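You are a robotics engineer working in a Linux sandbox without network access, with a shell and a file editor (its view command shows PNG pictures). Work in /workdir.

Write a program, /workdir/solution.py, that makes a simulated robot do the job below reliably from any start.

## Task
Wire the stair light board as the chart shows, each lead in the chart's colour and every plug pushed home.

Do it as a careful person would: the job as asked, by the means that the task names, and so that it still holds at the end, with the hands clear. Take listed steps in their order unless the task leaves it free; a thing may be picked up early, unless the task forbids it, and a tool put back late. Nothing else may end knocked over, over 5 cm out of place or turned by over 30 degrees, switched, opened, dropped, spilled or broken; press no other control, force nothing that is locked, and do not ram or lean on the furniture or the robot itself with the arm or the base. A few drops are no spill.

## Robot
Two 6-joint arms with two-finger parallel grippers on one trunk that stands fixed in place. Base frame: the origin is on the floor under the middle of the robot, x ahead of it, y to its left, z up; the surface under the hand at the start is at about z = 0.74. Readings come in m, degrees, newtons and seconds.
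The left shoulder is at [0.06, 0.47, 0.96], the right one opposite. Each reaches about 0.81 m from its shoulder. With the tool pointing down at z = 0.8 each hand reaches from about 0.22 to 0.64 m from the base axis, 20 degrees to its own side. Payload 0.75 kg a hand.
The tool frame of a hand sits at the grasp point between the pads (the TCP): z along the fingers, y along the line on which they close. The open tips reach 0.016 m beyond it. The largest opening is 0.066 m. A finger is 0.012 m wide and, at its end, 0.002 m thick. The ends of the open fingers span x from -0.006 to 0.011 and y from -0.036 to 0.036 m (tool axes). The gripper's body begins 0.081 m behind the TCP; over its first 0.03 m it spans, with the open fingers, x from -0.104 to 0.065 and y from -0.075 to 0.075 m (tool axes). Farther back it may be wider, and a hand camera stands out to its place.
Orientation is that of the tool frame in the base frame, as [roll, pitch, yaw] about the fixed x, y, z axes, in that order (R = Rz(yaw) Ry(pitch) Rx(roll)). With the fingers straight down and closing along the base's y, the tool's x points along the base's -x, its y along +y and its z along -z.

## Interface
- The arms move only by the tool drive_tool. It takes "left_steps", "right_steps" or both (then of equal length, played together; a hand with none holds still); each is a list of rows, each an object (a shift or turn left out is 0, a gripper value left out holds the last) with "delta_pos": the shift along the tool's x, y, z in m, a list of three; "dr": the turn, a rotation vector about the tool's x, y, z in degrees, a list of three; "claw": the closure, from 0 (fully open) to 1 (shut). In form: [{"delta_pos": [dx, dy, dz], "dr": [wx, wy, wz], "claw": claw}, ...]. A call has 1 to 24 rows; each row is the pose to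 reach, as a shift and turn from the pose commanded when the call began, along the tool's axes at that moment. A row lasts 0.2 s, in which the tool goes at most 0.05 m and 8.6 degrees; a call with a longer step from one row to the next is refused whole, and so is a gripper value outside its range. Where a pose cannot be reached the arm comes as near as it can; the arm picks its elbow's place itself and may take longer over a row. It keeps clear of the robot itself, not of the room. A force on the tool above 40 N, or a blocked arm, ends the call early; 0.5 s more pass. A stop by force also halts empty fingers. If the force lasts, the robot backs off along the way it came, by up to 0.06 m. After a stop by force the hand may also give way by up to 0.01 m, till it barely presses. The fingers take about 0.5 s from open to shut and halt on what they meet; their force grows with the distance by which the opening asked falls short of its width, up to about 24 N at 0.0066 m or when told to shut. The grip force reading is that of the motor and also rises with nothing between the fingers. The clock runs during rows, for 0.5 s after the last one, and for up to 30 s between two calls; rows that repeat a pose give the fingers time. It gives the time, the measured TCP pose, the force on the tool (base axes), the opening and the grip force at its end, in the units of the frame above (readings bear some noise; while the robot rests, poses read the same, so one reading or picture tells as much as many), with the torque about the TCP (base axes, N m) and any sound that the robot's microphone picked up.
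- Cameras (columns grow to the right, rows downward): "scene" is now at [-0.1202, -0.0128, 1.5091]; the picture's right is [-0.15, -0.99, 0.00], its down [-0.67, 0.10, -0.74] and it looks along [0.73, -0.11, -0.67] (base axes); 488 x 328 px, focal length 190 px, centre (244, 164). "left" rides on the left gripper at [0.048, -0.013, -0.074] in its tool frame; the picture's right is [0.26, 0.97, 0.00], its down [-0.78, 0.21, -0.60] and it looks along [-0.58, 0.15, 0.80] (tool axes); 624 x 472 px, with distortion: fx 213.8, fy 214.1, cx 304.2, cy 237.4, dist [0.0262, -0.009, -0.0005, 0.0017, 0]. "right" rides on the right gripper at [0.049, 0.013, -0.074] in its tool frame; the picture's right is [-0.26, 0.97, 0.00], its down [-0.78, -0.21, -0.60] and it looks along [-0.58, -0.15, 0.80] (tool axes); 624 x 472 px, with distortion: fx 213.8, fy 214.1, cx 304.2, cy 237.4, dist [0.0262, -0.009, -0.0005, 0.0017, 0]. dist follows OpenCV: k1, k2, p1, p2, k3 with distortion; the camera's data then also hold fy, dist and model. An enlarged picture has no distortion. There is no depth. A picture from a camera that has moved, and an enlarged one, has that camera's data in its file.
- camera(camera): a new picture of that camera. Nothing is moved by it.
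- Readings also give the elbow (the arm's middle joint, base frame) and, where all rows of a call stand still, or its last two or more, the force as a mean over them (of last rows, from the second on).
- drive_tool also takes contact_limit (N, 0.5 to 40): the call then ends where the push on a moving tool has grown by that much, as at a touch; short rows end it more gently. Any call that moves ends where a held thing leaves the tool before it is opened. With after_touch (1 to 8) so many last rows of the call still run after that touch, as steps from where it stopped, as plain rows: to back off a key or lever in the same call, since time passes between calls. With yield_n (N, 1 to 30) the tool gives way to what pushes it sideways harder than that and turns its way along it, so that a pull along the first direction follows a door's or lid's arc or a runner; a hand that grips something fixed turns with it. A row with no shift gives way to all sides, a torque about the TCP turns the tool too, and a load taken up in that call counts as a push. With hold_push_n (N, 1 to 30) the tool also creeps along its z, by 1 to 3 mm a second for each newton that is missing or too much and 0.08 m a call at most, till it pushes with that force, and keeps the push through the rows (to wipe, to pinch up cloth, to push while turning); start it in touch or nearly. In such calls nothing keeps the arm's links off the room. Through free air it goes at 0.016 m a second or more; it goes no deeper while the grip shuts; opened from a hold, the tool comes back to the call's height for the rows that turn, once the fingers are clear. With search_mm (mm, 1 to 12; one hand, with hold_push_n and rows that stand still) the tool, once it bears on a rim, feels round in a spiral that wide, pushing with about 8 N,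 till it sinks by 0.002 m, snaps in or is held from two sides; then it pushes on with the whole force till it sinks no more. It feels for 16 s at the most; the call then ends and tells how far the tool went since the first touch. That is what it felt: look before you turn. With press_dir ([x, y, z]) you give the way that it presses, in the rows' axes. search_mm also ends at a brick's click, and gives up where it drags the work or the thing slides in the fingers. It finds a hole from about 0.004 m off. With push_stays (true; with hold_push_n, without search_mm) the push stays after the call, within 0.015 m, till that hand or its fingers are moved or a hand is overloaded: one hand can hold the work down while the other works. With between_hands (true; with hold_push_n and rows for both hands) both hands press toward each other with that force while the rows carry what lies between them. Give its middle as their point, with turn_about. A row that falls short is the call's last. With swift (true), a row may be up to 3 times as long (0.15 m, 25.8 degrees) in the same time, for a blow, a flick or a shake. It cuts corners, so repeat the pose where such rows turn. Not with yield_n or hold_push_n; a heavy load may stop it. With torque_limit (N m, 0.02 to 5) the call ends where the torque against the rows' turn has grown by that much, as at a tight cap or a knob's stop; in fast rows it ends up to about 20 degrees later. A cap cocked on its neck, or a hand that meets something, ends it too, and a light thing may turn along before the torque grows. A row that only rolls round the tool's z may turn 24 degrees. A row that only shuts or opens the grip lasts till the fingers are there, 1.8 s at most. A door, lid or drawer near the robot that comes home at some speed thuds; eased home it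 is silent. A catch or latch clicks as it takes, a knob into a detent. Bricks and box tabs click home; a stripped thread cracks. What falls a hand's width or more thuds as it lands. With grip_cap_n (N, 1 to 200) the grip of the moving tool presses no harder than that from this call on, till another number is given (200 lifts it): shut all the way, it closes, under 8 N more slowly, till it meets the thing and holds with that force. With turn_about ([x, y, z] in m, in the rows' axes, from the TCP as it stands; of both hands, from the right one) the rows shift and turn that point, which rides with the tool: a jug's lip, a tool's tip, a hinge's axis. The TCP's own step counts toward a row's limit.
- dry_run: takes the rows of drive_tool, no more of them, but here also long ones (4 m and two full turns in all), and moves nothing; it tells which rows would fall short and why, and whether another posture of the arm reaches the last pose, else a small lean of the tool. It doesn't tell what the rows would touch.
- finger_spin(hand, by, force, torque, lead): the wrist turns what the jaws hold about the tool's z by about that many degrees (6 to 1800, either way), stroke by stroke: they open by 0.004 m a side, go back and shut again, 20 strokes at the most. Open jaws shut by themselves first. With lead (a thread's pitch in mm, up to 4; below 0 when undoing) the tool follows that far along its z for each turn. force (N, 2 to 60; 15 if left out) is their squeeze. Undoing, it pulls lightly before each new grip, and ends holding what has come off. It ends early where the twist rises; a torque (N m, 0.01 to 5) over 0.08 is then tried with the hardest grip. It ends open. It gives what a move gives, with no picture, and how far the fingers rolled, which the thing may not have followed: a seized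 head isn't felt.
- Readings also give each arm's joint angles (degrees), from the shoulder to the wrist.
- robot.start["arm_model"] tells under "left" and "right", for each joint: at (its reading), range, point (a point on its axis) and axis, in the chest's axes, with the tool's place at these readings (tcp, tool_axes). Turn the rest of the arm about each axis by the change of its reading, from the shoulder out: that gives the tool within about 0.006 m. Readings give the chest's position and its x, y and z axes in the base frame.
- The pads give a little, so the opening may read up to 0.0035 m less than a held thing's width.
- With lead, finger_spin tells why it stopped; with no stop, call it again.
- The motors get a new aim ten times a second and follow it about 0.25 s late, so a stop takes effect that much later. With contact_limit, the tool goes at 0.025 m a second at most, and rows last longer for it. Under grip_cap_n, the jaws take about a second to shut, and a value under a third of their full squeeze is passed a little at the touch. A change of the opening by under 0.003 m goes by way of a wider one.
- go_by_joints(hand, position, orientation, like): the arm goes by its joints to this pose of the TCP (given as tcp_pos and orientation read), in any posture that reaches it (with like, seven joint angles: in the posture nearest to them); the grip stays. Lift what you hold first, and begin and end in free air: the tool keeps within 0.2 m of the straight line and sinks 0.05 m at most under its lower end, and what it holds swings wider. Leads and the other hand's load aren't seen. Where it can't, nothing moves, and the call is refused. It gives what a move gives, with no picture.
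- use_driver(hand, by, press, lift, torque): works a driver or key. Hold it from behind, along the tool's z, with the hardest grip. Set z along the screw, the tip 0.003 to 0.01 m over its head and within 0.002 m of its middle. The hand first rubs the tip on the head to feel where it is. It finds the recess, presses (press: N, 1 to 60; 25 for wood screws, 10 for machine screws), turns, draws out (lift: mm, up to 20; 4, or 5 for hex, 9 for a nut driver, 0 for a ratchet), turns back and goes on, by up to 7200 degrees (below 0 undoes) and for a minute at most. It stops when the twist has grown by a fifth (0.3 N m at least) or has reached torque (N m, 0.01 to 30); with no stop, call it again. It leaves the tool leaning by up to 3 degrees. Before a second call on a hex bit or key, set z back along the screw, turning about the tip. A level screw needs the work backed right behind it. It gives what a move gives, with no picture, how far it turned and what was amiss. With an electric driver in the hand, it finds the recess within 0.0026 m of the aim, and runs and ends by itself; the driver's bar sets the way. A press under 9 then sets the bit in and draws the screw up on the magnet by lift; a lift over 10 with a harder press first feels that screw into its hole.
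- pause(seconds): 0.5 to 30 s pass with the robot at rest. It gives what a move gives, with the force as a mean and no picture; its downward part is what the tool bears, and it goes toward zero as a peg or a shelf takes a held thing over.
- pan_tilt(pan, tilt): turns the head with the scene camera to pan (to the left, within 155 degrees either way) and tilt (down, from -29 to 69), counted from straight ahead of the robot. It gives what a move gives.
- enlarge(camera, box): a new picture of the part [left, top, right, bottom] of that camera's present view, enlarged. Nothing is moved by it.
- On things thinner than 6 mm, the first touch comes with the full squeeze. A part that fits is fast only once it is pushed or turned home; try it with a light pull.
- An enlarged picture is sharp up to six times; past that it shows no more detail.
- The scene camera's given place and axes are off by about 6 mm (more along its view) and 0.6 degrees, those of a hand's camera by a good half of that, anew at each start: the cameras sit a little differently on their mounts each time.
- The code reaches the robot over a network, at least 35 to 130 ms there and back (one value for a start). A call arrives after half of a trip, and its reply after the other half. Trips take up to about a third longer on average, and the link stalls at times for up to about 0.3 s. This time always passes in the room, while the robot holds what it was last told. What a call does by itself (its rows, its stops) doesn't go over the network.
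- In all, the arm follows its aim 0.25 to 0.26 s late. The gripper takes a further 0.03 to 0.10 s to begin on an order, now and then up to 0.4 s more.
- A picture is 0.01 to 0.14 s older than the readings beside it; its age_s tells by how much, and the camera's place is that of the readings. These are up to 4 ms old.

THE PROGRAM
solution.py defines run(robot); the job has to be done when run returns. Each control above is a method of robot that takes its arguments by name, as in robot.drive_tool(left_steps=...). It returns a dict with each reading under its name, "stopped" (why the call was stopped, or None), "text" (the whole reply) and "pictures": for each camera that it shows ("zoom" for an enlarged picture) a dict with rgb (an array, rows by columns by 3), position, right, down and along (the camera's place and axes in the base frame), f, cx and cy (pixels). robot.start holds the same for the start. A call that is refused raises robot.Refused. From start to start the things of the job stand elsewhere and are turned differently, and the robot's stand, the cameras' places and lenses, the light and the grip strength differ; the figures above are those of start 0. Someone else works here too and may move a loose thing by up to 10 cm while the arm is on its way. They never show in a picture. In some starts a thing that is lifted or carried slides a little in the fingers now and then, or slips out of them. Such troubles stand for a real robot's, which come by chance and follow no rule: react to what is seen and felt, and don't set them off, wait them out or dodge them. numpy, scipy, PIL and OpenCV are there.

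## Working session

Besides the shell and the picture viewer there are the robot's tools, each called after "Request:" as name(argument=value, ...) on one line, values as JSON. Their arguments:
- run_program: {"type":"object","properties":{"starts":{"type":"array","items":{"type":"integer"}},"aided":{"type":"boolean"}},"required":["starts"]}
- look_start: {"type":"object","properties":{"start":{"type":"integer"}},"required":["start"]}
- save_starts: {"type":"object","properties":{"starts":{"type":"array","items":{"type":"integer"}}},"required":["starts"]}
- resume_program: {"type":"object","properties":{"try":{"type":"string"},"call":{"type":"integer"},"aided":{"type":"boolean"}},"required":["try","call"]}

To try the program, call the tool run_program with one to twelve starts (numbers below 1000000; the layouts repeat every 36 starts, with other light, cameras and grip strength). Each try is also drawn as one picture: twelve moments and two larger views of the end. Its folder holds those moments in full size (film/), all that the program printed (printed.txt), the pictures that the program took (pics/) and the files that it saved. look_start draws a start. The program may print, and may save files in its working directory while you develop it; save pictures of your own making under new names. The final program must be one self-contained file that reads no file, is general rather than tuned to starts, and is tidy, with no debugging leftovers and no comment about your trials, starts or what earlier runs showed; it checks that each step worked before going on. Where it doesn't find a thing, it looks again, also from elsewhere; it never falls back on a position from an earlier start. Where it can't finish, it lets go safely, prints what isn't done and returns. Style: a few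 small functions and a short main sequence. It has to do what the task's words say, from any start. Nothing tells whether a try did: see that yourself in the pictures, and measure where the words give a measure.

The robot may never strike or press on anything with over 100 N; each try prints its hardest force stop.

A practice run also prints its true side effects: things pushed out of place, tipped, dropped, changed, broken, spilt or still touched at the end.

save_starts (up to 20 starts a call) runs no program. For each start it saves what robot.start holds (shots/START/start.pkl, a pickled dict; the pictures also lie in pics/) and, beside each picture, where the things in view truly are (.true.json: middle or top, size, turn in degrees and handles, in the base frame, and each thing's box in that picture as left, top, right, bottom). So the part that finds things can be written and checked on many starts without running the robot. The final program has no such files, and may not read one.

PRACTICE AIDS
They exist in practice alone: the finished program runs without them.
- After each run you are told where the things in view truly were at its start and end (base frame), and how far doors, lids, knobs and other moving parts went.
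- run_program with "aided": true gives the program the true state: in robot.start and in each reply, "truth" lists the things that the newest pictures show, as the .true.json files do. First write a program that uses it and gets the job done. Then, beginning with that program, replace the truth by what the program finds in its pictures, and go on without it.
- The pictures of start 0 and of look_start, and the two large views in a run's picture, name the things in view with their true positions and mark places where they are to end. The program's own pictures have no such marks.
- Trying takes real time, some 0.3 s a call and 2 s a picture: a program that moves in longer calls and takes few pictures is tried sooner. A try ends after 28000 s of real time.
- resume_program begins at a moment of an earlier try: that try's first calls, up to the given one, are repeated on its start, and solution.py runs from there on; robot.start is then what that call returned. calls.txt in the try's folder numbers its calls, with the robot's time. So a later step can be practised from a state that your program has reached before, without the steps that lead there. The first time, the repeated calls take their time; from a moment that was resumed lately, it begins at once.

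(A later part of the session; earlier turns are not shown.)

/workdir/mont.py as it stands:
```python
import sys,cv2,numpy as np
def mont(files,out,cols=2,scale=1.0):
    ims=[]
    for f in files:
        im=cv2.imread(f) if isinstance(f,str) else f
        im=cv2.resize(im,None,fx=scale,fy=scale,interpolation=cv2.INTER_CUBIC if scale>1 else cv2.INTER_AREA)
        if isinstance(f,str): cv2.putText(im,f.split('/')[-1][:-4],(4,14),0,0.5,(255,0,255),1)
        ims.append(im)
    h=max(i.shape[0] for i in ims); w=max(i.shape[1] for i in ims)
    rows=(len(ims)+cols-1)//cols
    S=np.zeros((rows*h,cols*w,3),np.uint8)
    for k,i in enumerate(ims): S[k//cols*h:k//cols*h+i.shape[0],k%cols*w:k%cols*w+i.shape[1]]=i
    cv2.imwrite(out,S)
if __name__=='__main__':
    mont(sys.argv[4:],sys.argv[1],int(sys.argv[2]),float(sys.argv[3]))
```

```bash
cd /workdir; cat src/f_work.py; cat dev.py show.py t13.py
```

```text
# ---------------------------------------------------------------- picking up and carrying

def raised(hand, q, z):
    """The joint angles with the hand lifted straight up to this height, if it is lower."""
    pose = forward(hand, q)
    pad = apply(pose, PAD)
    return joints_near(hand, q, pose[:3, :3], PAD, np.r_[pad[:2], max(pad[2], z)])


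def joints_for(hand, q, pose):
    return joints_near(hand, q, pose[:3, :3], PAD, apply(pose, PAD))


def backed_off(pose, distance):
    return shifted(pose, -distance * pose[:3, 2])


def go_to(arm, goal, obstacles):
    """Bring the hand to these joint angles, over whatever is in the way."""
    def cost(path):
        poses = [forward(arm.hand, q) for q in np.linspace([arm.joints(), *path[:-1]], path, 10).reshape(-1, 6)]
        return sum(crowding(arm.hand, pose, obstacles) + 0.3 * pose[2, 3] for pose in poses)

    arm.travel(min(([raised(arm.hand, arm.joints(), z), raised(arm.hand, goal, z), goal]
                    for z in (TABLE_Z, 0.88, 0.96, 1.04, 1.12)), key=cost), 0.045)


def hover(arm, scene, plug, grasp):
    pose = backed_off(grasp_pose(scene, plug, grasp.across, grasp.angle)[0], 0.03)
    go_to(arm, joints_for(arm.hand, grasp.q, pose), scene.obstacles(plug))


def locate(arm, scene, colour, plug):
    """A plug on the table or in a socket, as the hand's camera shows it."""
    view = arm.look(plug.middle, 0.036)

    def prior(fit):
        gaps = [(fit.middle[2] - plug.middle[2]) / 0.001, (fit.way[2] - plug.way[2]) / 0.06]
        if stands(plug):
            gaps = [gaps[0] / 3, *(fit.middle - plug.middle)[:2] / 0.0005, *fit.way[:2] / 0.04]
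        return 2 * np.arcsinh(gaps)

    fit, share = fit_plug(view, colour, plug, prior)
    if share < 0.85 and not stands(plug):
        guesses = [plug] + [seen for seen in loose_plugs(view, scene, colour) if norm(seen.middle - plug.middle) < 0.025]
        guesses = [Plug(guess.middle, unit(sign * guess.way - dip * UP))
                   for guess in guesses for sign in (1, -1) for dip in (0, 0.5)]
        fit, share = max((fit_plug(view, colour, guess, prior) for guess in guesses), key=lambda result: result[1])
    note('locate', mm(fit.middle - plug.middle), fit.way.round(2), round(share, 2), truth_gap(arm.rig, fit))
    if share < 0.55:
        raise Trouble(f'the {colour} plug is not where it was seen')
    return fit


def check_hold(arm):
    if not 0.008 < arm.reading('width') < 0.0135:
        raise Trouble(f'the {arm.hand} hand does not hold the plug')


def close_on(arm, plug, pose):
    """Close in on a plug from a hover and grip it."""
    arm.settle(pose[:3, :3], PAD, apply(backed_off(pose, 0.014), PAD), 0.002, 0.004)
    missed = arm.settle(pose[:3, :3], PAD, apply(pose, PAD), 0.0015, 0.0012)
    note('at grasp', mm(apply(inv(pose), apply(arm.pose(), PAD)) - PAD))
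    if missed > 0.0035:
        raise Trouble('the fingers did not get round the plug')
    arm.grip(0)
    held = plug.moved(inv(arm.pose()))
    arm.held = Plug(held.middle * [1, 0, 1], unit(held.way * [1, 0, 1]))
    note('gripped', arm.reading('width'), told(arm.held))
    check_hold(arm)


def pick_up(arm, scene, colour, plan, anchor=None):
    """Look at the plan's plug from near by, choose the grasp anew and take the plug."""
    plug, pick = plan.plug, plan.pick
    arm.grip(GAP)
    for _ in range(3):
        scene.trying = (arm.hand, pick.q)
        hover(arm, scene, plug, pick)
        plug, before = locate(arm, scene, colour, plug), pick
        scene.loose = [(c, plug if c == colour and norm(p.middle - plug.middle) < 0.025 else p) for c, p in scene.loose]
        options = [grasp._replace(cost=grasp.cost + 0.5 * (norm(grasp.q - before.q) > 0.1))
                   for grasp in picks(scene, arm.hand, plug, scene.obstacles(plug))]
        pick = (pair_up(scene, plug, options, plan.socket, [plan.seat], anchor) if plan.seat
                else best(Plan(grasp.cost, plug, grasp) for grasp in options)).pick
        if not pick:
            raise Trouble(f'the fingers cannot get at the {colour} plug')
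        if norm(pick.q - before.q) < 0.25:
            return close_on(arm, plug, grasp_pose(scene, plug, pick.across, pick.angle)[0])
    raise Trouble(f'the {colour} plug looks different from each side')


def carry(arm, goal, places, turned, pace):
    """Take the pads through some places, the hand having made these parts of its turn to the goal's axes."""
    here, path = arm.joints(), []
    for place, part in zip(places, turned):
        q = here + part * (goal - here)
        path.append(joints_near(arm.hand, q, forward(arm.hand, q)[:3, :3], PAD, place))
    arm.travel(path, pace)
    check_hold(arm)


def over_socket(arm, scene, plan):
    """Where the pads are when the pin is a little over the socket."""
    return scene.socket(plan.socket) + 0.022 * UP + forward(arm.hand, plan.seat.q)[:3, :3] @ (PAD - arm.held.tip)


def lay_out(arm, scene, plan):
    """Lift the lead clear, let its hanging plug touch down and lay it out on the way to the socket."""
    start, end = apply(arm.pose(), PAD), over_socket(arm, scene, plan)
    spot = scene.socket(plan.socket) + 0.18 * plan.trail - 0.04 * plan.seat.across
    lifted, high = (np.r_[place[:2], 1.07] for place in (start, spot))
    carry(arm, plan.seat.q, [(start + lifted) / 2, lifted, (lifted + high) / 2, high], [0, 0, 0.5, 1], 0.035)
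    angles = np.radians(range(0, 91, 15))[:, None]
    arc = end + (1 - np.sin(angles)) * (spot - end) * [1, 1, 0] + 0.125 * np.cos(angles) * UP
    carry(arm, plan.seat.q, arc, np.ones(len(arc)), 0.025)
    scene.landing[plan.socket] = scene.socket(plan.socket) + LAID * plan.trail


def carry_low(arm, scene, goal, end):
    """Carry a plug to a place over the things on the board, yet low enough for its cable."""
    start, z = apply(arm.pose(), PAD), scene.board[2, 3] + 0.08
    places = np.linspace(np.r_[start[:2], z - 0.015], np.r_[end[:2], z], 5)
    carry(arm, goal, [*places, end], [0, 0.15, 0.4, 0.7, 1, 1], 0.025)


def let_go(arm):
    arm.relax()
    arm.grip(GAP)
    arm.held = None
    arm.travel([joints_for(arm.hand, arm.joints(), backed_off(arm.pose(), 0.05))], 0.025)


def put_down(arm, scene, centre):
    """Lay the held plug on a free place round the centre, where it can be picked up well."""
    angle = np.degrees(angle_between(arm.held.way, UP))
    plan = plan_rest(scene, arm, centre, max(60, angle))
    note('PUT DOWN', told_plan(scene, plan))
    if plan.pick:
        pose = grasp_pose(scene, plan.plug, plan.pick.across, plan.pick.angle)[0]
        lowest = min(apply(pose, arm.held.tip)[2] - 0.002, apply(pose, arm.held.middle)[2] - RADIUS)
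        place = apply(pose, PAD) + max(0.001, scene.floor(plan.plug.middle) + 0.001 - lowest) * UP
        carry_low(arm, scene, plan.pick.q, place + 0.01 * UP)
        arm.settle(pose[:3, :3], PAD, place, 0.01, 0.002)
    let_go(arm)


# ---------------------------------------------------------------- plugging in

def pivot_of(held):
    """The point of a held plug's axis that lies between the pads."""
    return held.middle + ((PAD - held.middle) @ held.way) * held.way


def swivelled(held, way, slide=0.0):
    pivot = pivot_of(held)
    return Plug(pivot + ((held.middle - pivot) @ held.way + slide) * way, way)


def see_held(arm, colour, hole, *guesses):
    """Measure how the plug sits between the fingers: as was thought, as one of the guesses, or slipped."""
    check_hold(arm)
    plug = arm.held.moved(arm.pose())
    view = arm.look([plug.middle - 0.025 * plug.way, plug.tip, hole], 0.012)
    tool = arm.pose_in(view)

    def fit_from(guess, handicap=0.0):
        def prior(fit):
            held = fit.moved(inv(tool))
            return [held.middle[1] / 0.001, held.way[1] / 0.02, np.cross(guess.way, held.way)[1] / 0.04,
                    np.cross(guess.way, held.middle - guess.middle)[1] / 0.0006]

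        fit, share = fit_plug(view, colour, guess.moved(tool), prior, tool)
        return share - handicap, fit.moved(inv(tool))

    fits = [fit_from(guess) for guess in (arm.held, *guesses)]
    if max(share for share, _ in fits) < 0.72:
        fits += [fit_from(swivelled(arm.held, about(1, swivel) @ arm.held.way, slide), 0.08)
                 for slide in (0, 0.006, -0.006) for swivel in (0, 0.25, -0.25)]
    share, held = max(fits, key=lambda result: result[0])
    note('held', told(held), [round(float(f[0]), 2) for f in fits], truth_gap(arm.rig, held.moved(tool)))
    if share < 0.4:
        raise Trouble(f'the {colour} plug was not made out between the fingers')
    arm.held = held
    return view


def line_up(arm, colour, hole, axes):
    """Look at the pin and the socket together; gives the socket's place as the camera has it."""
    arm.settle(axes, arm.held.tip, hole + 0.011 * UP, 0.005, 0.005)
    seen, share = fit_socket(see_held(arm, colour, hole), hole)
    note('socket', mm(seen - hole), round(share, 2), 'tip', mm(apply(arm.pose(), arm.held.tip) - seen))
    if share < 0.45:
        raise Trouble('the socket is not where it was seen')
    pivot = pivot_of(arm.held)
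    if (not 0.025 < norm(arm.held.tip - pivot) < 0.042 or norm(pivot - PAD) > 0.008
            or angle_between(axes @ arm.held.way, -UP) > 1):
        raise Trouble(f'the {colour} plug has slipped in the fingers')
    return seen


def depth_in(arm, hole):
    return hole[2] - apply(arm.pose(), arm.held.tip)[2]


def set_in(arm, hole, axes):
    """Lower the pin into the socket's mouth; a slanting one from a little behind, so that it ploughs in."""
    aim = hole - 0.002 * (axes @ arm.held.way) * [1, 1, 0]
    arm.settle(axes, arm.held.tip, aim + 0.003 * UP, 0.0011, 0.003)
    for _ in range(3):
        if depth_in(arm, hole) < 0.0012:
            arm.steer(axes, arm.held.tip, aim - 0.0025 * UP, touching=True)
            note('set in', mm(apply(arm.pose(), arm.held.tip) - aim))


def stand_up(arm, hole, axes):
    """With the pin in the socket's mouth, let the plug pivot upright in a light grip."""
    pivot, pointing = pivot_of(arm.held), axes @ arm.held.way
    length, outward = norm(arm.held.tip - pivot), -unit(pointing * [1, 1, 0])
    slant = angle_between(pointing, -UP)
    arm.grip(0, force=7)
    for slant in np.linspace(slant, 0.04, 2 + int(slant / 0.13))[1:]:
        place = hole + (length - 0.0035) * (np.cos(slant) * UP + np.sin(slant) * outward)
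        place[2] = min(place[2], apply(arm.pose(), pivot)[2] + 0.001)
        arm.steer(axes, pivot, place, touching=True)
    if (apply(arm.pose(), pivot) - place) @ outward > 0.002:
        arm.steer(axes, pivot, place, touching=True)
    arm.grip(0)
    note('vaulted', mm((apply(arm.pose(), pivot) - hole) @ outward))


def push_home(arm, hole):
    """Push the held plug straight down, step by step, till it snaps in; tells whether it did."""
    pivot, axes = pivot_of(arm.held), arm.pose()[:3, :3]
    axes = turn(0.6 * np.cross(axes @ arm.held.way, -UP)) @ axes
    arm.rig.snapped = False
    for step in range(12):
        place = apply(arm.pose(), pivot)
        aside = (hole - place) * [1, 1, 0]
        place += aside * max(0, 1 - 0.0007 / max(norm(aside), 1e-6))
        snapped = arm.rig.snapped
        arm.steer(axes, pivot, place - (0.002 if snapped else 0.005) * UP, touching=True)
        note('push', mm(apply(arm.pose(), pivot) - hole), mm(depth_in(arm, hole)), arm.reading('force'), arm.rig.snapped)
        if snapped or norm(arm.reading('force')) > 28 or (step > 1 and depth_in(arm, hole) < 0.003):
            break
    return arm.rig.snapped


def draw_out(arm):
    """Draw the held plug straight up, out of the socket."""
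    arm.relax()
    pose = arm.pose()
    for _ in range(10):
        if arm.pose()[2, 3] < pose[2, 3] + 0.014:
            arm.steer(pose[:3, :3], PAD, np.r_[apply(pose, PAD)[:2], apply(arm.pose(), PAD)[2] + 0.008])
    check_hold(arm)


def finish(arm, scene, colour, socket, hole):
    """Push a plug whose pin is in the socket home, and leave it there if it went in."""
    snapped = push_home(arm, hole)
    if not snapped or depth_in(arm, hole) < PIN - 0.003:
        see_held(arm, colour, hole)
    note('pushed', snapped, mm(depth_in(arm, hole)))
    if depth_in(arm, hole) < 0.007:
        return False
    scene.standing[socket] = colour
    if depth_in(arm, hole) > PIN - (0.003 if snapped else 0.001):
        scene.home.add(socket)
    let_go(arm)
    return True


def plug_in(arm, scene, colour, plan):
    hole, axes = scene.socket(plan.socket), forward(arm.hand, plan.seat.q)[:3, :3]
    scene.trying = (arm.hand, plan.seat.q)
    for _ in range(3):
        hole = line_up(arm, colour, hole, axes)
        set_in(arm, hole, axes)
        if angle_between(axes @ arm.held.way, -UP) > 0.14:
            stand_up(arm, hole, axes)
            way = unit((apply(inv(arm.pose()), hole - 0.004 * UP) - pivot_of(arm.held)) * [1, 0, 1])
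            slanting, arm.held = arm.held, swivelled(arm.held, way, -0.002)
            see_held(arm, colour, hole, slanting)
        plug = arm.held.moved(arm.pose())
        note('stood', mm(plug.tip - hole), np.degrees(angle_between(plug.way, -UP)).round())
        if angle_between(plug.way, -UP) < 0.25 and norm((plug.tip - hole)[:2]) < 0.004:
            if finish(arm, scene, colour, plan.socket, hole):
                return
        draw_out(arm)
    raise Trouble(f'the {colour} plug did not go into {plan.socket}')
import json,pickle,glob,sys,os,time
for _f in sorted(glob.glob('/workdir/src/[a-h]_*.py')): exec(compile(open(_f).read(),_f,'exec'))
from mont import mont
np.set_printoptions(precision=4,suppress=True,linewidth=200)
def loadpic(f):
    p=json.load(open(f[:-4]+'.json')); p={k:(np.array(v) if isinstance(v,list) else v) for k,v in p.items()}; p['rgb']=cv2.imread(f)[:,:,::-1].copy(); return p
def loadview(f):
    p=loadpic(f); return View(p,camera_pose(p))
def draw(view,plugs,k=2,im=None):
    if im is None: im=cv2.resize(view.rgb[:,:,::-1],None,fx=k,fy=k,interpolation=cv2.INTER_CUBIC)
    for plug in plugs:
        o,n=silhouette(view,plug); px=view.project(plug.middle+o)
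        for u in np.r_[px,view.project(plug.tip[None]),view.project((plug.middle-plug.way*(BODY/2+0.01))[None])]:
            if np.abs(u).max()<5000: cv2.circle(im,tuple(np.round((u+0.5)*k-0.5).astype(int)),1,(0,255,0),-1)
    return im
def loadviews(d):
    out=[]
    for n,j,pose,f,c in pickle.load(open(d+'/views.pkl','rb')):
        v=View.__new__(View); v.rgb=cv2.imdecode(j,1); v.pose=pose; v.f=f; v.centre=c; v.n=n; out.append(v)
    return out
def sheet(ims,name,cols=3,w=624):
    ims=[cv2.resize(i,(w,int(w*i.shape[0]/i.shape[1])),interpolation=cv2.INTER_AREA) for i in ims]
    h=max(i.shape[0] for i in ims); S=np.zeros((h*((len(ims)+cols-1)//cols),w*cols,3),np.uint8)
    for k,i in enumerate(ims): S[h*(k//cols):h*(k//cols)+i.shape[0],w*(k%cols):w*(k%cols)+w]=i
    cv2.imwrite(name,S)
def label(im,t):
    im=np.ascontiguousarray(im); cv2.putText(im,str(t),(5,int(im.shape[1]/25)),0,im.shape[1]/800,(255,0,255),max(1,im.shape[1]//400)); return im
def jac(hand,q):
    P=forward(hand,q); J=np.zeros((6,6))
    for j in range(6):
        Q=forward(hand,q+1e-5*np.eye(6)[j]); J[:3,j]=(Q[:3,3]-P[:3,3])/1e-5; J[3:,j]=turn_of(Q[:3,:3]@P[:3,:3].T)/1e-5
    return J
def rpose(r,h): return frame(r[h+'_tcp_pos'],Rotation.from_euler('xyz',r[h+'_orientation'],degrees=True).as_matrix())

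def toolpose(d,n,hand,snapf):
    st=pickle.load(open(snapf,'rb'))['arms'][hand]; L=pickle.load(open(d+'/log.pkl','rb'))
    r=[l[2] for l in L[:n] if hand+'_tcp_pos' in l[2]][-1]; q=np.radians(np.delete(r[hand+'_joint angles'],2))
    return forward(hand,q+st['offsets'])@inv(forward(hand,q))@rpose(r,hand)
def loadrun(tag):
    d=sorted(glob.glob('/workdir/runs/'+tag+'*'))[0]
    L=pickle.load(open(d+'/log.pkl','rb')); S=pickle.load(open(d+'/snaps.pkl','rb')); V={v.n:v for v in loadviews(d)}
    return d,L,S,V
def rich(x):
    if isinstance(x, tuple): return tuple(map(rich, x[1])) if x[0] == 'tuple' else globals()[x[0]](*map(rich, x[1]))
    if isinstance(x, list): return [rich(y) for y in x]
    if isinstance(x, dict): return {k: rich(v) for k, v in x.items()}
    return x
def state(S,n=None):
    k=max([k for k in S if n is None or k<=n] or [min(S)]); st=rich(pickle.loads(S[k])); sc=Scene.__new__(Scene); sc.__dict__.update(st['scene']); return st,sc
def tool_of(st,L,v):
    h=L[v.n-1][1]['camera']; a=st['arms'][h]; return h,v.pose@inv(a['camera']@a['mount'])
exec(open('/workdir/dev.py').read())
d=glob.glob('/workdir/runs/'+sys.argv[1]+'*')[0]; V=loadviews(d)
if len(sys.argv)<3: print([v.n for v in V])
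else:
    ns=[int(x) for x in sys.argv[2].split(',')]; cols=int(sys.argv[3]) if len(sys.argv)>3 else 3; w=int(sys.argv[4]) if len(sys.argv)>4 else 500
    sheet([label(v.rgb[:,:,::-1],v.n) for v in V if v.n in ns],'/workdir/v/a.png',cols,w)
exec(open('dev.py').read())
import re
tag=sys.argv[1]; d,L,S,V=loadrun(tag); st,sc=state(S); N=open(d+'/notes.txt').read()
def held_at(n):
    ms=[m for m in re.finditer(r'\[(\d+)\] held \[(.*?)\] th (\S+)',N) if int(m[1])<=n]; m=ms[-1]; th=np.radians(float(m[3]))
    return Plug(np.array(m[2].split(),float)/1000,np.array([np.sin(th),0,np.cos(th)])),L[int(m[1])-1][1]['camera']
for rng in sys.argv[2:]:
    a,b=map(int,rng.split('-')); held,h=held_at(a); off=st['arms'][h]['offsets']; print('---',rng,h)
    for n in range(a,b+1):
        name,k,r,cmd=L[n-1]
        if h+'_tcp_pos' not in r: print(n,name); continue
        q=np.radians(np.delete(r[h+'_joint angles'],2)); P=forward(h,q+off)@inv(forward(h,q))@rpose(r,h)
        tip=apply(P,held.tip); s=min((sc.socket(x) for x in SOCKETS),key=lambda s:norm(s-tip))
        fw=unit(P[:3,2]*[1,1,0]); B=np.array([fw,np.cross(UP,fw),UP])
        print(n,'rows',len(k.get(h+'_steps',[])),'tip',(B@(tip-s)*1000).round(1),'F',(B@r[h+'_force']).round(0),'lag',np.degrees(q-cmd[h]).round(1),'q',np.degrees(q).round(1),'w',r[h+'_width'],r[h+'_gripper_force'],'t',r['time_s'])
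```

```bash
cd /workdir; for s in 0 7 8; do echo == $s; cat runs/018_start$s/notes.txt; done
```

```text
== 0
[40] calibrated 16 0.42641319163007285 [ 0.4994 -0.0725  0.7762] -85.87828214429051 {'left': (array([ 1.32,  0.55, -0.53, -2.59, -0.6 ,  3.24]), array([ 0.4, -0.2, -0.5])), 'right': (array([ 0.43,  0.02,  0.27, -2.2 ,  0.64,  0.58]), array([ 1.2, -1.1,  1.7]))}
[44] snap 12 loose 0 standing 0 home t 55.2
[44] PLAN 5.0 right [ 0.575 -0.303  0.746] th90 g0 (0.3) -> upstairs 1 b55 sw15 (3.3) L[-7. -3.]
[47] locate [-1.3 -1.8 -1.1] [-0.8  -0.59 -0.01] 0.97 TRUE d[-3. -3. -1.] z0.746 tilt 90/89
[52] at grasp [-0.5 -1.7  0.5]
[53] gripped 0.0105 [10.  -0.  10.2] th 90 piv [7.5 0.3]
[57] held [ 7.8  0.2 10.8] th 90 piv [ 5.3 -0.3] [0.8] TRUE d[-0. -2. -1.] z0.810 tilt 37/35
[57] socket [ 0.5  0.4 -0.8] 1.0 tip [ 0.9  1.  12.2]
[59] set in [ 0.5  0.1 -1.5]
[66] vaulted 0.7
[67] held [ 4.6  0.2 12.6] th 55 piv [ 2.9 -0.5] [0.55, 0.3, 0.47, 0.37, 0.34, -0.03, 0.09, 0.37, 0.47, 0.37, 0.37] TRUE d[-1. -3. -1.] z0.798 tilt 2/1
[67] stood [ 0.4  1.  -3.8] 1.0
[68] push [ 0.2  0.6 27.9] 4.1 [-1.8, 0.8, 7.9] False
[69] push [ 0.4  0.9 24. ] 8.0 [-5.4, -2.6, 9.6] False
[70] push [ 0.8  0.9 22.4] 9.5 [-7.4, -2.5, 13.3] False
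[71] HEARD snap
[71] push [ 0.9  1.1 18.6] 13.3 [-6.6, -3.2, 11.4] True
[72] push [ 1.4  1.4 18. ] 13.9 [-8.3, -5.9, 14.0] True
[72] pushed True 13.9
[80] snap 11 loose 1 standing 1 home t 116.1
[80] LANDED (array([ 61.5, -60.1,   6. ]), np.float64(38.7), np.float64(42.0))
[80] PLAN 4.7 right [ 0.557 -0.126  0.782] th100 g0 (0.8) -> downstairs 1 b55 sw-15 (1.0)
[83] locate [-1.  -1.3  0.2] [-0.97 -0.26 -0.  ] 1.0 TRUE d[-2. -3.  0.] z0.782 tilt 90/90
[88] at grasp [-0.9  0.4  1.1]
[89] gripped 0.0108 [7.7 0.  9.6] th 100 piv [ 5.3 -0. ]
[92] held [ 7.9  0.2 11.6] th 99 piv [ 5.1 -2. ] [0.93] TRUE d[-1. -2.  1.] z0.802 tilt 46/45
[92] socket [0.3 0.6 0.4] 0.98 tip [ 0.3 -0.   7.5]
[95] set in [ 0.3 -0.  -0.6]
[96] set in [ 0.4  0.1 -0.8]
[97] set in [ 1.   0.6 -1.5]
[105] vaulted -0.3
[106] held [ 2.7  0.2 13.2] th 53 piv [ 1.8 -2.1] [0.57, 0.47, 0.49, 0.37, 0.47, 0.49, 0.29, 0.49, 0.49, 0.37, 0.47] TRUE d[-0. -2.  0.] z0.795 tilt 0/1
[106] stood [ 0.9  0.7 -7.2] 1.0
[107] push [ 0.3  0.3 23.3] 7.4 [-1.2, -4.1, 7.3] False
[108] push [ 0.7  0.1 21.9] 8.9 [-6.3, -6.2, 12.3] False
[109] HEARD snap
[109] push [ 0.4  0.9 17.4] 13.4 [-5.2, -6.4, 12.2] True
[110] push [ 0.6  0.9 16.8] 14.0 [-6.8, -5.3, 13.4] True
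[110] pushed True 14.0
== 7
[40] calibrated 17 0.24034998855469109 [0.4645 0.0374 0.7763] -93.94382886785063 {'left': (array([-0.13,  0.19, -0.13, -0.29,  0.97, -0.55]), array([-1.5,  3.4,  3.2])), 'right': (array([ 0.72,  0.4 , -0.62, -1.57,  0.71, -2.32]), array([ 1.1,  1.7, -2.3]))}
[44] snap 12 loose 0 standing 0 home t 54.9
[44] PLAN 3.3 right [ 0.481 -0.254  0.746] th70 g0 (0.7) -> upstairs 1 b50 sw0 (2.1) L[-37.  28.]
[47] locate [-1.6 -0.1  0.3] [-0.99 -0.16 -0.01] 0.97 TRUE d[-1.  2.  0.] z0.746 tilt 90/90
[49] at grasp [-0.2 -1.   0.6]
[50] gripped 0.0108 [ 6.4  0.  12.8] th 70 piv [ 4.5 -0.8]
[54] held [ 6.7  0.9 13.8] th 69 piv [ 5.1 -1.6] [0.68, 0.6, 0.62, 0.6, 0.26, 0.39, 0.62, 0.12, 0.04, 0.47] TRUE d[-2.  2.  0.] z0.809 tilt 21/19
[54] socket [ 0.1  0.6 -0.7] 1.0 tip [-0.2 -0.4  8.8]
[56] set in [-0.3 -0.6 -1.6]
[61] vaulted 0.1
[62] held [ 4.7  0.7 15.5] th 49 piv [ 4.9 -2.3] [0.7, 0.33, 0.62, 0.39, 0.62, 0.62, 0.39, 0.62, 0.62, 0.09, 0.62] TRUE d[-0.  3. -1.] z0.798 tilt 1/1
[62] stood [ 1.2  1.  -4.6] 1.0
[63] push [ 0.5  0.6 29.1] 4.8 [-2.1, -3.2, 6.1] False
[64] push [ 0.9  0.6 25.6] 8.3 [-5.5, -3.6, 8.1] False
[65] push [ 0.9  0.7 23.7] 10.3 [-5.0, -4.6, 13.1] False
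[66] HEARD snap
[66] push [ 0.8  0.8 19.7] 14.2 [-6.2, -6.4, 14.2] True
[67] push [ 0.9  0.9 19.7] 14.3 [-10.0, -8.2, 17.5] True
[67] pushed True 14.3
[74] snap 11 loose 1 standing 1 home t 108.5
[74] LANDED (array([28.6, 51.3,  6. ]), np.float64(153.8), np.float64(23.0))
[74] PLAN NONE
[74] LAY AGAIN 2.2 right [ 0.552 -0.027  0.791] th40 g90 (0.2) -> upstairs 1 b40 sw0 (2.0) L[-37.  28.]
[77] locate [0.2 0.4 0. ] [-0.02 -0.02 -1.  ] 0.94 TRUE d[-2.  2. -0.] z0.789 tilt 1/2
[79] at grasp [ 0.7 -0.4 -0.1]
[80] gripped 0.0109 [ 5.1  0.  14.4] th 40 piv [ 4.7 -0.5]
[89] STOPPED stopped in row 1 (right hand): the force on the tool passed its limit at 40 N (the readings are from after the stop); the commanded pose is now the measured one
[89] TROUBLE stopped in row 1 (right hand): the force on the tool passed its limit at 40 N (the readings are from after the stop); the commanded pose is now the measured one
[93] STOPPED stopped in row 1 (right hand): the force on the tool passed its limit at 40 N (the readings are from after the stop); the commanded pose is now the measured one
[93] CRASH Traceback (most recent call last):
  File "solution.py", line 1489, in run
    try: _run(robot)
         ~~~~^^^^^^^
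  File "solution.py", line 1406, in run
    wire_board(rig, scene)
    ~~~~~~~~~~^^^^^^^^^^^^
  File "solution.py", line 1426, in wire_board
    withdraw(arm, scene, unfinished[0])
    ~~~~~~~~^^^^^^^^^^^^^^^^^^^^^^^^^^^
  File "solution.py", line 1392, in withdraw
    draw_out(arm)
    ~~~~~~~~^^^^^
  File "solution.py", line 1269, in draw_out
    arm.steer(pose[:3, :3], PAD, np.r_[apply(pose, PAD)[:2], apply(arm.pose(), PAD)[2] + 0.008])
    ~~~~~~~~~^^^^^^^^^^^^^^^^^^^^^^^^^^^^^^^^^^^^^^^^^^^^^^^^^^^^^^^^^^^^^^^^^^^^^^^^^^^^^^^^^^^
  File "solution.py", line 528, in steer
    self.drive([self.command + change + slack * taken_up * (np.abs(change) > 0.0008)], 0.012)
    ~~~~~~~~~~^^^^^^^^^^^^^^^^^^^^^^^^^^^^^^^^^^^^^^^^^^^^^^^^^^^^^^^^^^^^^^^^^^^^^^^^^^^^^^^
  File "solution.py", line 515, in drive
    raise Trouble(reply['stopped'] or f'the {self.hand} hand fell short of its aim')
<run_path>.Trouble: stopped in row 1 (right hand): the force on the tool passed its limit at 40 N (the readings are from after the stop); the commanded pose is now the measured one

== 8
[38] calibrated 16 0.7410998610861597 [0.5227 0.0771 0.7762] -91.71467635923896 {'left': (array([ 0.75,  0.41, -0.51, -1.35, -0.14, -0.66]), array([-1.6,  1.5,  2.9])), 'right': (array([-1.03,  0.59, -0.79,  1.58,  1.59, -1.67]), array([-0.9,  0.5,  4. ]))}
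[42] snap 12 loose 0 standing 0 home t 51.5
[42] PLAN 4.1 left [0.47  0.425 0.746] th60 g0 (0.7) -> downstairs 1 b45 sw-15 (3.2) L[ 2. -6.]
[45] locate [-0.6 -1.5  0.2] [-0.82 -0.57  0.01] 0.96 TRUE d[ 2. -1.  0.] z0.746 tilt 90/91
[47] at grasp [ 0.1  0.3 -0.1]
[48] gripped 0.0109 [ 4.8 -0.  15.3] th 60 piv [ 4.4 -3.1]
[53] held [ 5.4  0.1 16.1] th 60 piv [ 5.2 -3.4] [0.68, 0.6, 0.32, 0.49, 0.6, 0.49, 0.47, 0.6, 0.12, 0.52] TRUE d[ 0. -2.  0.] z0.812 tilt 15/16
[53] socket [ 0.1 -0.4 -0.5] 1.0 tip [ 0.5  1.6 10.7]
[55] set in [ 1.4 -1.4  0.2]
[56] set in [ 1.5 -1.7 -0. ]
[57] set in [ 1.6 -1.9 -0. ]
[62] vaulted 0.3
[63] held [ 0.   0.2 13.5] th 43 piv [ 0.5 -3.8] [0.4, 0.33, 0.32, 0.24, 0.34, 0.34, -0.03, 0.37, 0.32, 0.22, 0.37] TRUE d[-0. -2.  0.] z0.802 tilt 3/2
[63] stood [ 1.2 -1.2 -0.1] 2.0
[64] push [ 0.8 -0.5 29.2] 0.3 [-5.7, 2.2, 7.3] False
[65] push [ 1.8 -1.5 29.1] 0.4 [-9.6, 4.3, 12.0] False
[66] push [ 2.6 -1.9 29. ] 0.5 [-6.6, 2.7, 13.8] False
[67] held [ 0.3  0.2 13.7] th 42 piv [ 0.9 -3.8] [0.47, 0.39, 0.27, 0.29, -0.06, 0.09, 0.29, 0.39, 0.27, 0.29] TRUE d[ 0. -2. -0.] z0.802 tilt 1/2
[67] pushed False 0.8
[73] held [ 0.4  0.2 13.6] th 43 piv [ 0.8 -3.7] [0.45, 0.37, 0.27, 0.27, -0.03, 0.34, 0.27, 0.37, 0.32, 0.24] TRUE d[-0. -2.  0.] z0.812 tilt 2/1
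[73] socket [-0.2 -0.1 -0. ] 1.0 tip [-2.5 -0.6  9.7]
[77] set in [-0.1  0.5 -0.6]
[78] set in [ 0.2  0.2 -1. ]
[79] set in [ 1.1 -0.4 -3.4]
[79] stood [ 1.1 -0.3 -3.4] 2.0
[80] push [ 0.8  0.4 22.6] 7.2 [-7.8, 3.6, 5.5] False
[81] push [ 1.1 -0.4 21.1] 8.7 [-9.8, 4.5, 10.1] False
[82] push [ 1.7 -0.9 20.6] 9.2 [-10.5, 4.1, 11.2] False
[83] push [ 2.4 -1.5 20.4] 9.5 [-8.4, 5.5, 14.6] False
[84] push [ 2.9 -2.  20.1] 9.7 [-1.0, 1.6, 14.5] False
[85] push [ 2.9 -2.  20. ] 9.8 [2.6, -0.3, 14.5] False
[86] push [ 2.5 -1.7 19.4] 10.4 [-4.6, 1.9, 17.3] False
[87] push [ 2.3 -1.7 19.4] 10.4 [2.4, -0.8, 18.6] False
[88] push [ 2.1 -1.5 18.9] 10.9 [0.8, 0.0, 19.6] False
[89] HEARD snap
[89] push [ 0.7  0.2 13.7] 16.1 [-2.9, 1.6, 21.0] True
[90] push [ 0.8  0.2 13.6] 16.2 [-3.5, 2.3, 23.5] True
[90] pushed True 16.2
[97] snap 11 loose 1 standing 1 home t 131.0
[97] LANDED (array([ 33.2, -24.6,   6. ]), np.float64(105.8), np.float64(26.0))
[97] PLAN 7.6 left [0.55  0.05  0.782] th100 g16 (3.3) -> upstairs 1 b55 sw15 (1.4)
[100] locate [-2.   0.3 -0.1] [-1.   -0.06 -0.01] 0.99 TRUE d[-0. -2.  0.] z0.782 tilt 90/89
[105] at grasp [1.1 2.6 1.1]
[106] gripped 0.0106 [ 7.1 -0.  12.9] th 100 piv [ 4.2 -3.2]
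[109] held [ 7.5  0.5 12.6] th 98 piv [ 4.7 -2.8] [0.8] TRUE d[ 1. -2. -1.] z0.803 tilt 42/43
[109] socket [-0.9 -0.  -0.6] 0.98 tip [-0.7 -0.9  6.3]
[114] set in [ 0.6  0.3 -1.6]
[122] vaulted 1.0
[123] held [ 0.7  0.5 10.9] th 46 piv [-1.  -1.5] [0.03, 0.03, -0.06, -0.06, -0.06, -0.08, 0.15, 0.37, 0.34, 0.32, 0.37] TRUE d[ 2. -2. -2.] z0.798 tilt 3/9
[123] TROUBLE the yellow plug was not made out between the fingers
[127] PUT DOWN NONE
[134] snap 11 loose 1 standing 1 home t 178.6
[134] LANDED (array([ 92.6, -60.1,   6. ]), np.float64(118.0), np.float64(11.0))
[134] PLAN NONE
[134] LAY AGAIN 3.6 left [0.616 0.132 0.791] th40 g90 (0.2) -> downstairs 1 b40 sw-15 (3.4) L[ 2. -6.]
[137] locate [ 0.1 -0.1 -0.3] [-0.02  0.01 -1.  ] 0.97 TRUE d[ 0. -2. -0.] z0.789 tilt 0/1
[140] at grasp [-0.5  0.9  0.2]
[141] gripped 0.0104 [ 6.4 -0.  14.1] th 40 piv [5.3 0.7]
[147] STOPPED stopped in row 2 (left hand): the force on the tool passed its limit at 40 N (the readings are from after the stop); the commanded pose is now the measured one
[147] TROUBLE stopped in row 2 (left hand): the force on the tool passed its limit at 40 N (the readings are from after the stop); the commanded pose is now the measured one
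[151] STOPPED stopped in row 1 (left hand): the force on the tool passed its limit at 40 N (the readings are from after the stop); the commanded pose is now the measured one
[151] CRASH Traceback (most recent call last):
  File "solution.py", line 1489, in run
    try: _run(robot)
         ~~~~^^^^^^^
  File "solution.py", line 1406, in run
    wire_board(rig, scene)
    ~~~~~~~~~~^^^^^^^^^^^^
  File "solution.py", line 1426, in wire_board
    withdraw(arm, scene, unfinished[0])
    ~~~~~~~~^^^^^^^^^^^^^^^^^^^^^^^^^^^
  File "solution.py", line 1392, in withdraw
    draw_out(arm)
    ~~~~~~~~^^^^^
  File "solution.py", line 1269, in draw_out
    arm.steer(pose[:3, :3], PAD, np.r_[apply(pose, PAD)[:2], apply(arm.pose(), PAD)[2] + 0.008])
    ~~~~~~~~~^^^^^^^^^^^^^^^^^^^^^^^^^^^^^^^^^^^^^^^^^^^^^^^^^^^^^^^^^^^^^^^^^^^^^^^^^^^^^^^^^^^
  File "solution.py", line 528, in steer
    self.drive([self.command + change + slack * taken_up * (np.abs(change) > 0.0008)], 0.012)
    ~~~~~~~~~~^^^^^^^^^^^^^^^^^^^^^^^^^^^^^^^^^^^^^^^^^^^^^^^^^^^^^^^^^^^^^^^^^^^^^^^^^^^^^^^
  File "solution.py", line 515, in drive
    raise Trouble(reply['stopped'] or f'the {self.hand} hand fell short of its aim')
<run_path>.Trouble: stopped in row 1 (left hand): the force on the tool passed its limit at 40 N (the readings are from after the stop); the commanded pose is now the measured one
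```

```bash
cd /workdir; python3 t13.py 018_start7 80-93; python3 t13.py 018_start8 141-151 53-67 73-90; cat t12.py
```

```text
--- 80-93 right
80 rows 1 tip [ -4.    0.7 -14.1] F [-11.  -0.   1.] lag [ 0.   0.5  0.6 -0.4  0.3  0.5] q [41.5 50.3 68.   0.3 23.1  3.8] w 0.0109 33.0 t 122.1
81 rows 1 tip [ -4.1   0.6 -14. ] F [-4. -0. -1.] lag [ 0.   0.5  0.6 -0.4  0.4  0.5] q [41.5 50.3 68.   0.3 23.2  3.8] w 0.0109 32.8 t 122.9
82 rows 2 tip [ -4.7   0.4 -13.8] F [ 17.   0. -11.] lag [-0.1  1.2  0.   0.   0.6  0. ] q [41.4 50.3 67.8  0.3 23.7  3.8] w 0.0108 32.8 t 123.8
83 rows 1 tip [ -6.7   0.3 -13.8] F [ 20.   1. -14.] lag [-0.1  2.5  0.1 -0.   0.4  0. ] q [41.4 50.1 67.8  0.3 24.3  3.8] w 0.0109 33.3 t 124.6
84 rows 1 tip [ -7.1   0.2 -13.6] F [ 29.   0. -17.] lag [-0.   3.3 -0.2 -0.5  0.1  0.6] q [41.5 50.1 67.8 -0.2 24.4  4.4] w 0.0108 32.4 t 125.4
85 rows 1 tip [ -7.1   0.2 -13.6] F [ 26.   1. -20.] lag [-0.1  4.  -0.1 -0.1  0.1 -0.2] q [41.5 50.1 67.9  0.1 24.3  3.6] w 0.0108 33.3 t 126.2
86 rows 2 tip [ -7.2   0.3 -13.4] F [ 19.  -0. -23.] lag [-0.1  4.6 -0.1 -0.4  0.4  0.5] q [41.4 50.  67.9  0.3 24.3  3.7] w 0.0108 32.3 t 127.1
87 rows 1 tip [ -6.9   0.4 -12.9] F [ 24.  -0. -23.] lag [-0.2  5.2  0.6  0.   0.5 -0.1] q [41.3 50.  67.9  0.9 24.3  3. ] w 0.0108 33.4 t 127.9
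88 rows 1 tip [ -6.9   0.4 -12.7] F [ 26.  -1. -27.] lag [-0.1  5.8  0.7 -0.6  0.7  0.5] q [41.4 50.  67.9  0.3 24.4  3.7] w 0.0108 32.6 t 128.7
89 rows 1 tip [ -6.9   0.3 -12.7] F [-5.  1. -3.] lag [-0.2  6.4  0.8 -0.2  0.7  0.1] q [41.4 50.  68.   0.2 24.3  3.8] w 0.0108 33.0 t 129.7
90 rows 1 tip [ -6.9   0.3 -12.6] F [ 9. -1. -6.] lag [ 0.1  0.  -0.1 -0.3  0.   0.4] q [41.5 50.  67.9 -0.1 24.3  4.2] w 0.0108 32.9 t 130.4
91 rows 2 tip [ -7.8   0.3 -12.7] F [ 18.   0. -18.] lag [0.  1.2 0.  0.  0.6 0.2] q [41.4 50.  67.8  0.2 24.9  4. ] w 0.0108 33.0 t 131.4
92 rows 1 tip [ -8.4   0.2 -12.6] F [ 28.  -0. -19.] lag [ 0.1  2.5  0.1 -0.4 -0.1  0.5] q [41.5 49.9 67.8 -0.2 25.1  4.2] w 0.0108 33.4 t 132.4
93 rows 1 tip [ -8.5   0.3 -12.4] F [-4. -0. -3.] lag [-0.1  3.4 -0.1  0.3 -0.4 -0.5] q [41.5 49.9 67.9  0.1 25.   3.6] w 0.0108 32.9 t 133.4
--- 141-151 left
141 rows 1 tip [-1.   0.5 -8. ] F [-11.  -0.   2.] lag [-0.2  0.6  0.8  0.2 -0.2 -0.6] q [30.4 48.1 72.6  2.4 20.9 -0.8] w 0.0104 32.8 t 191.3
142 rows 1 tip [-1.1  0.4 -7.9] F [-7. -1. -2.] lag [-0.2  0.6  0.6  0.3  0.2 -0.8] q [30.4 48.1 72.4  2.5 21.3 -1. ] w 0.0104 32.8 t 192.1
143 rows 2 tip [-1.3  0.4 -7.9] F [11.  0. -9.] lag [0.  1.2 0.1 0.  0.4 0. ] q [30.4 48.1 72.4  2.4 21.3 -0.8] w 0.0104 33.5 t 193.1
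144 rows 1 tip [-3.4  0.2 -7.4] F [ 20.   1. -14.] lag [ 0.   2.5  0.1 -0.2  0.3  0.1] q [30.4 47.9 72.4  2.2 22.1 -0.7] w 0.0104 33.6 t 193.9
145 rows 1 tip [-4.   0.2 -7.4] F [ 25.   0. -18.] lag [-0.   3.2 -0.   0.2 -0.2 -0.2] q [30.4 47.8 72.4  2.5 22.3 -0.9] w 0.0103 33.2 t 194.7
146 rows 1 tip [-4.4  0.3 -7.3] F [ 34.   0. -18.] lag [ 0.   4.   0.   0.3 -0.3 -0.4] q [30.4 47.8 72.5  2.8 22.2 -1.2] w 0.0103 32.7 t 195.5
147 rows 2 tip [-4.4  0.3 -7.4] F [ 5.  1. -2.] lag [-0.   4.7  0.1  0.4 -0.1 -0.5] q [30.3 47.8 72.6  2.9 22.1 -1.4] w 0.0103 32.8 t 196.3
148 rows 1 tip [-4.3  0.3 -7.4] F [ 8.  0. -9.] lag [0.  0.  0.  0.  0.  0.1] q [30.3 47.8 72.6  2.9 22.1 -1.3] w 0.0103 32.9 t 197.1
149 rows 2 tip [-5.1  0.3 -7.3] F [ 23.   0. -16.] lag [ 0.1  1.1  0.2 -0.3  0.3  0.4] q [30.4 47.7 72.6  2.6 22.4 -1. ] w 0.0103 33.2 t 198.1
150 rows 1 tip [-6.8  0.4 -7.3] F [ 19.  -0. -20.] lag [ 0.   2.6 -0.  -0.2  0.4  0.4] q [30.3 47.7 72.3  2.6 23.4 -0.9] w 0.0103 32.8 t 198.9
151 rows 1 tip [-7.2  0.6 -7.3] F [ 5. -0. -2.] lag [ 0.   3.3  0.4 -0.2 -0.1  0.4] q [30.3 47.6 72.4  2.6 23.5 -0.9] w 0.0103 33.0 t 200.1
--- 53-67 left
53 enlarge
54 rows 1 tip [1.9 0.6 2.3] F [-8. -3.  4.] lag [-0.1  1.6 -0.   0.2  0.4 -0.7] q [ 26.5  47.   74.4  42.7  20.2 -52.8] w 0.0109 32.6 t 84.1
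55 rows 1 tip [ 3.1  0.6 -0.5] F [-5. -2.  5.] lag [-0.2  0.9  0.4  0.3  0.1 -0.6] q [ 26.5  47.4  74.4  44.3  19.7 -54.5] w 0.0109 33.5 t 84.9
56 rows 1 tip [ 3.4  0.6 -0.7] F [-9. -3.  6.] lag [-0.1  0.5  0.2 -1.2  0.4  1. ] q [ 26.5  47.5  74.3  44.5  19.7 -54.7] w 0.0109 33.0 t 85.6
57 rows 1 tip [ 3.5  0.5 -0.7] F [-5. -2.  6.] lag [ 0.1  0.4 -0.  -1.2  0.1  1.4] q [ 26.5  47.5  74.3  44.8  19.7 -54.4] w 0.0109 33.0 t 86.4
58 rows 1 tip [ 3.6  0.5 -0.8] F [2. 1. 6.] lag [ 0.2  0.4 -0.4 -1.3 -0.1  1.4] q [ 26.5  47.5  74.3  44.8  19.6 -54.4] w 0.0111 9.0 t 87.7
59 rows 1 tip [ 1.3 -0.4 -1.1] F [10.  3.  4.] lag [ 0.1 -0.   0.7  1.4 -0.3 -1.8] q [ 26.4  47.1  75.4  47.5  19.4 -57.6] w 0.0112 9.3 t 88.5
60 rows 1 tip [-8.1 -0.3 -5.1] F [6. 3. 4.] lag [ 0.  -0.2  1.2 -0.1 -0.5  0.3] q [ 26.2  46.3  77.4  47.   19.  -57.1] w 0.0117 7.1 t 89.8
61 rows 1 tip [-8.1 -0.1 -5.2] F [1. 0. 4.] lag [ 0.1  0.5 -0.2  1.  -0.1 -1.3] q [ 26.2  46.3  77.5  47.5  19.1 -58.2] w 0.0112 5.6 t 90.6
62 rows 1 tip [-8.4 -0.2 -5.3] F [4. 2. 5.] lag [ 0.2  0.4 -0.2 -0.2  0.1  0.2] q [ 26.2  46.2  77.5  47.1  19.1 -57.8] w 0.0107 32.9 t 91.9
63 enlarge
64 rows 1 tip [-8.6  0.  -5.4] F [-6. -3.  7.] lag [ 0.3  0.4 -0.3 -1.5 -0.   1.7] q [ 26.3  46.2  77.4  45.8  19.  -56.3] w 0.0107 33.2 t 96.2
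65 rows 1 tip [-7.4  0.3 -5.4] F [-10.  -4.  12.] lag [ 0.2  0.1 -0.7 -1.4  0.4  1.4] q [ 26.4  46.5  76.5  43.6  19.7 -54.5] w 0.0108 32.9 t 97.0
66 rows 1 tip [-6.3  0.7 -5.5] F [-7. -3. 14.] lag [ 0.2 -0.3 -0.2  0.8 -0.2 -0.7] q [ 26.4  46.7  76.4  44.5  19.5 -55.6] w 0.0107 32.5 t 97.8
67 enlarge
--- 73-90 left
73 enlarge
74 rows 3 tip [-1.5  1.1  0.4] F [-5. -3.  3.] lag [-0.1  3.4  0.1  2.8 -0.7 -3.4] q [ 26.   45.6  78.5  48.   18.8 -58.5] w 0.0107 33.2 t 109.5
75 rows 2 tip [-1.4  0.6  0.1] F [ 5.  3. -4.] lag [ 0.1  0.7 -0.  -0.4  0.4  0.3] q [ 26.1  45.6  78.5  47.8  18.8 -58.3] w 0.0107 33.1 t 110.4
76 rows 1 tip [ 0.6 -1.   1.1] F [ 9.  4. -4.] lag [-0.1  1.9  0.1  1.   0.1 -1.1] q [ 26.2  45.6  78.6  49.7  18.4 -60.2] w 0.0107 32.5 t 111.2
77 rows 2 tip [-0.3 -0.2 -1.2] F [-7. -3.  6.] lag [-0.2  2.3  0.2 -0.4  0.   0.1] q [ 26.2  45.8  78.6  48.8  18.3 -59.5] w 0.0107 33.6 t 112.3
78 rows 1 tip [ 0.1 -0.2 -1.5] F [-6. -1.  8.] lag [-0.1  0.4  0.2 -0.4  0.   0.4] q [ 26.2  45.9  78.5  49.   18.3 -59.4] w 0.0107 33.0 t 113.1
79 rows 1 tip [ 1.1  0.  -4. ] F [-6. -2.  6.] lag [-0.2  0.6  0.   0.   0.  -0.5] q [ 26.1  46.4  78.2  50.5  18.3 -61.3] w 0.0107 32.6 t 113.9
80 rows 1 tip [ 1.2  0.2 -7.8] F [-8. -3.  6.] lag [-0.1  1.  -0.7 -2.8  0.4  2.9] q [ 26.1  47.   77.5  48.4  18.7 -58.7] w 0.0107 33.4 t 114.7
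81 rows 1 tip [ 1.8  0.  -9.3] F [-10.  -4.  10.] lag [-0.1  0.6 -0.5 -1.6  0.1  1.5] q [ 26.2  47.3  76.7  46.   19.2 -56.5] w 0.0107 33.2 t 115.5
82 rows 1 tip [ 2.6  0.2 -9.7] F [-10.  -5.  11.] lag [-0.1  0.1 -0.1 -0.2 -0.2  0.2] q [ 26.2  47.5  76.5  46.2  19.3 -57.2] w 0.0107 32.6 t 116.3
83 rows 1 tip [  3.5   0.3 -10. ] F [-10.  -2.  15.] lag [ 0.  -0.2 -0.2 -1.1 -0.1  1.6] q [ 26.3  47.7  76.3  45.9  19.2 -56.6] w 0.0107 32.8 t 117.1
84 rows 1 tip [  4.5   0.3 -10.3] F [-2.  0. 14.] lag [-0.  -0.5 -0.3  0.1 -0.3  0.3] q [ 26.3  47.8  76.4  47.5  18.7 -58.2] w 0.0107 33.2 t 118.0
85 rows 1 tip [  4.6   0.3 -10.3] F [ 2.  2. 14.] lag [-0.1 -0.8 -0.7  0.4  0.   0. ] q [ 26.2  47.8  76.5  48.6  18.7 -59.3] w 0.0107 33.2 t 118.8
86 rows 1 tip [  3.8   0.2 -11. ] F [-5. -2. 17.] lag [ 0.1 -1.1 -1.  -1.5 -0.2  2.3] q [ 26.4  47.7  76.4  46.1  18.7 -56.6] w 0.0107 32.7 t 119.6
87 rows 1 tip [  3.7   0.2 -11. ] F [ 2.  1. 19.] lag [ 0.  -1.2 -1.1  1.  -0.4 -0.6] q [ 26.3  47.8  76.5  47.3  18.7 -58.3] w 0.0107 32.9 t 120.4
88 rows 1 tip [  3.4   0.1 -11.5] F [ 1.  1. 20.] lag [ 0.1 -1.5 -1.3  1.  -0.5 -0.4] q [ 26.2  47.8  76.6  48.3  18.9 -59.3] w 0.0107 33.2 t 121.2
89 rows 1 tip [  0.9  -0.1 -16.7] F [-3. -1. 21.] lag [ 0.1 -1.6 -1.4 -0.2 -0.6  1.3] q [ 26.2  48.1  76.7  47.1  18.8 -57.3] w 0.0108 32.6 t 122.0
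90 rows 1 tip [  1.    0.1 -16.8] F [-4. -1. 24.] lag [ 0.1 -1.9 -1.5  0.9 -0.5 -0.5] q [ 26.2  48.1  76.7  47.4  18.8 -58.1] w 0.0107 33.1 t 122.8
exec(open('dev.py').read())
import re
d,L,S,V=loadrun('017'); st,sc=state(S)
N=open(d+'/notes.txt').read(); ims=[]
for n in (61,64,75,101,545,552,570,594,652,669,682,640):
    v=V[n]; h,T=tool_of(st,L,v); m=re.search(r'\[%d\] held \[(.*?)\] th (\S+)'%n,N)
    ps=[]
    if m: th=np.radians(float(m[2])); ps=[Plug(np.array(m[1].split(),float)/1000,np.array([np.sin(th),0,np.cos(th)])).moved(T)]
    ims.append(label(draw(v,ps,1),n))
sheet(ims,'v/a.png',4,480)
```

```bash
cd /workdir; python3 show.py 018_start8; python3 show.py 018_start8 39,53,63,95,109,123,132,137,100 3 600
```

```text
[5, 7, 9, 11, 13, 15, 17, 19, 21, 24, 26, 28, 30, 32, 34, 36, 38, 39, 40, 41, 42, 45, 53, 63, 67, 73, 95, 96, 97, 100, 109, 123, 132, 133, 134, 137]
```

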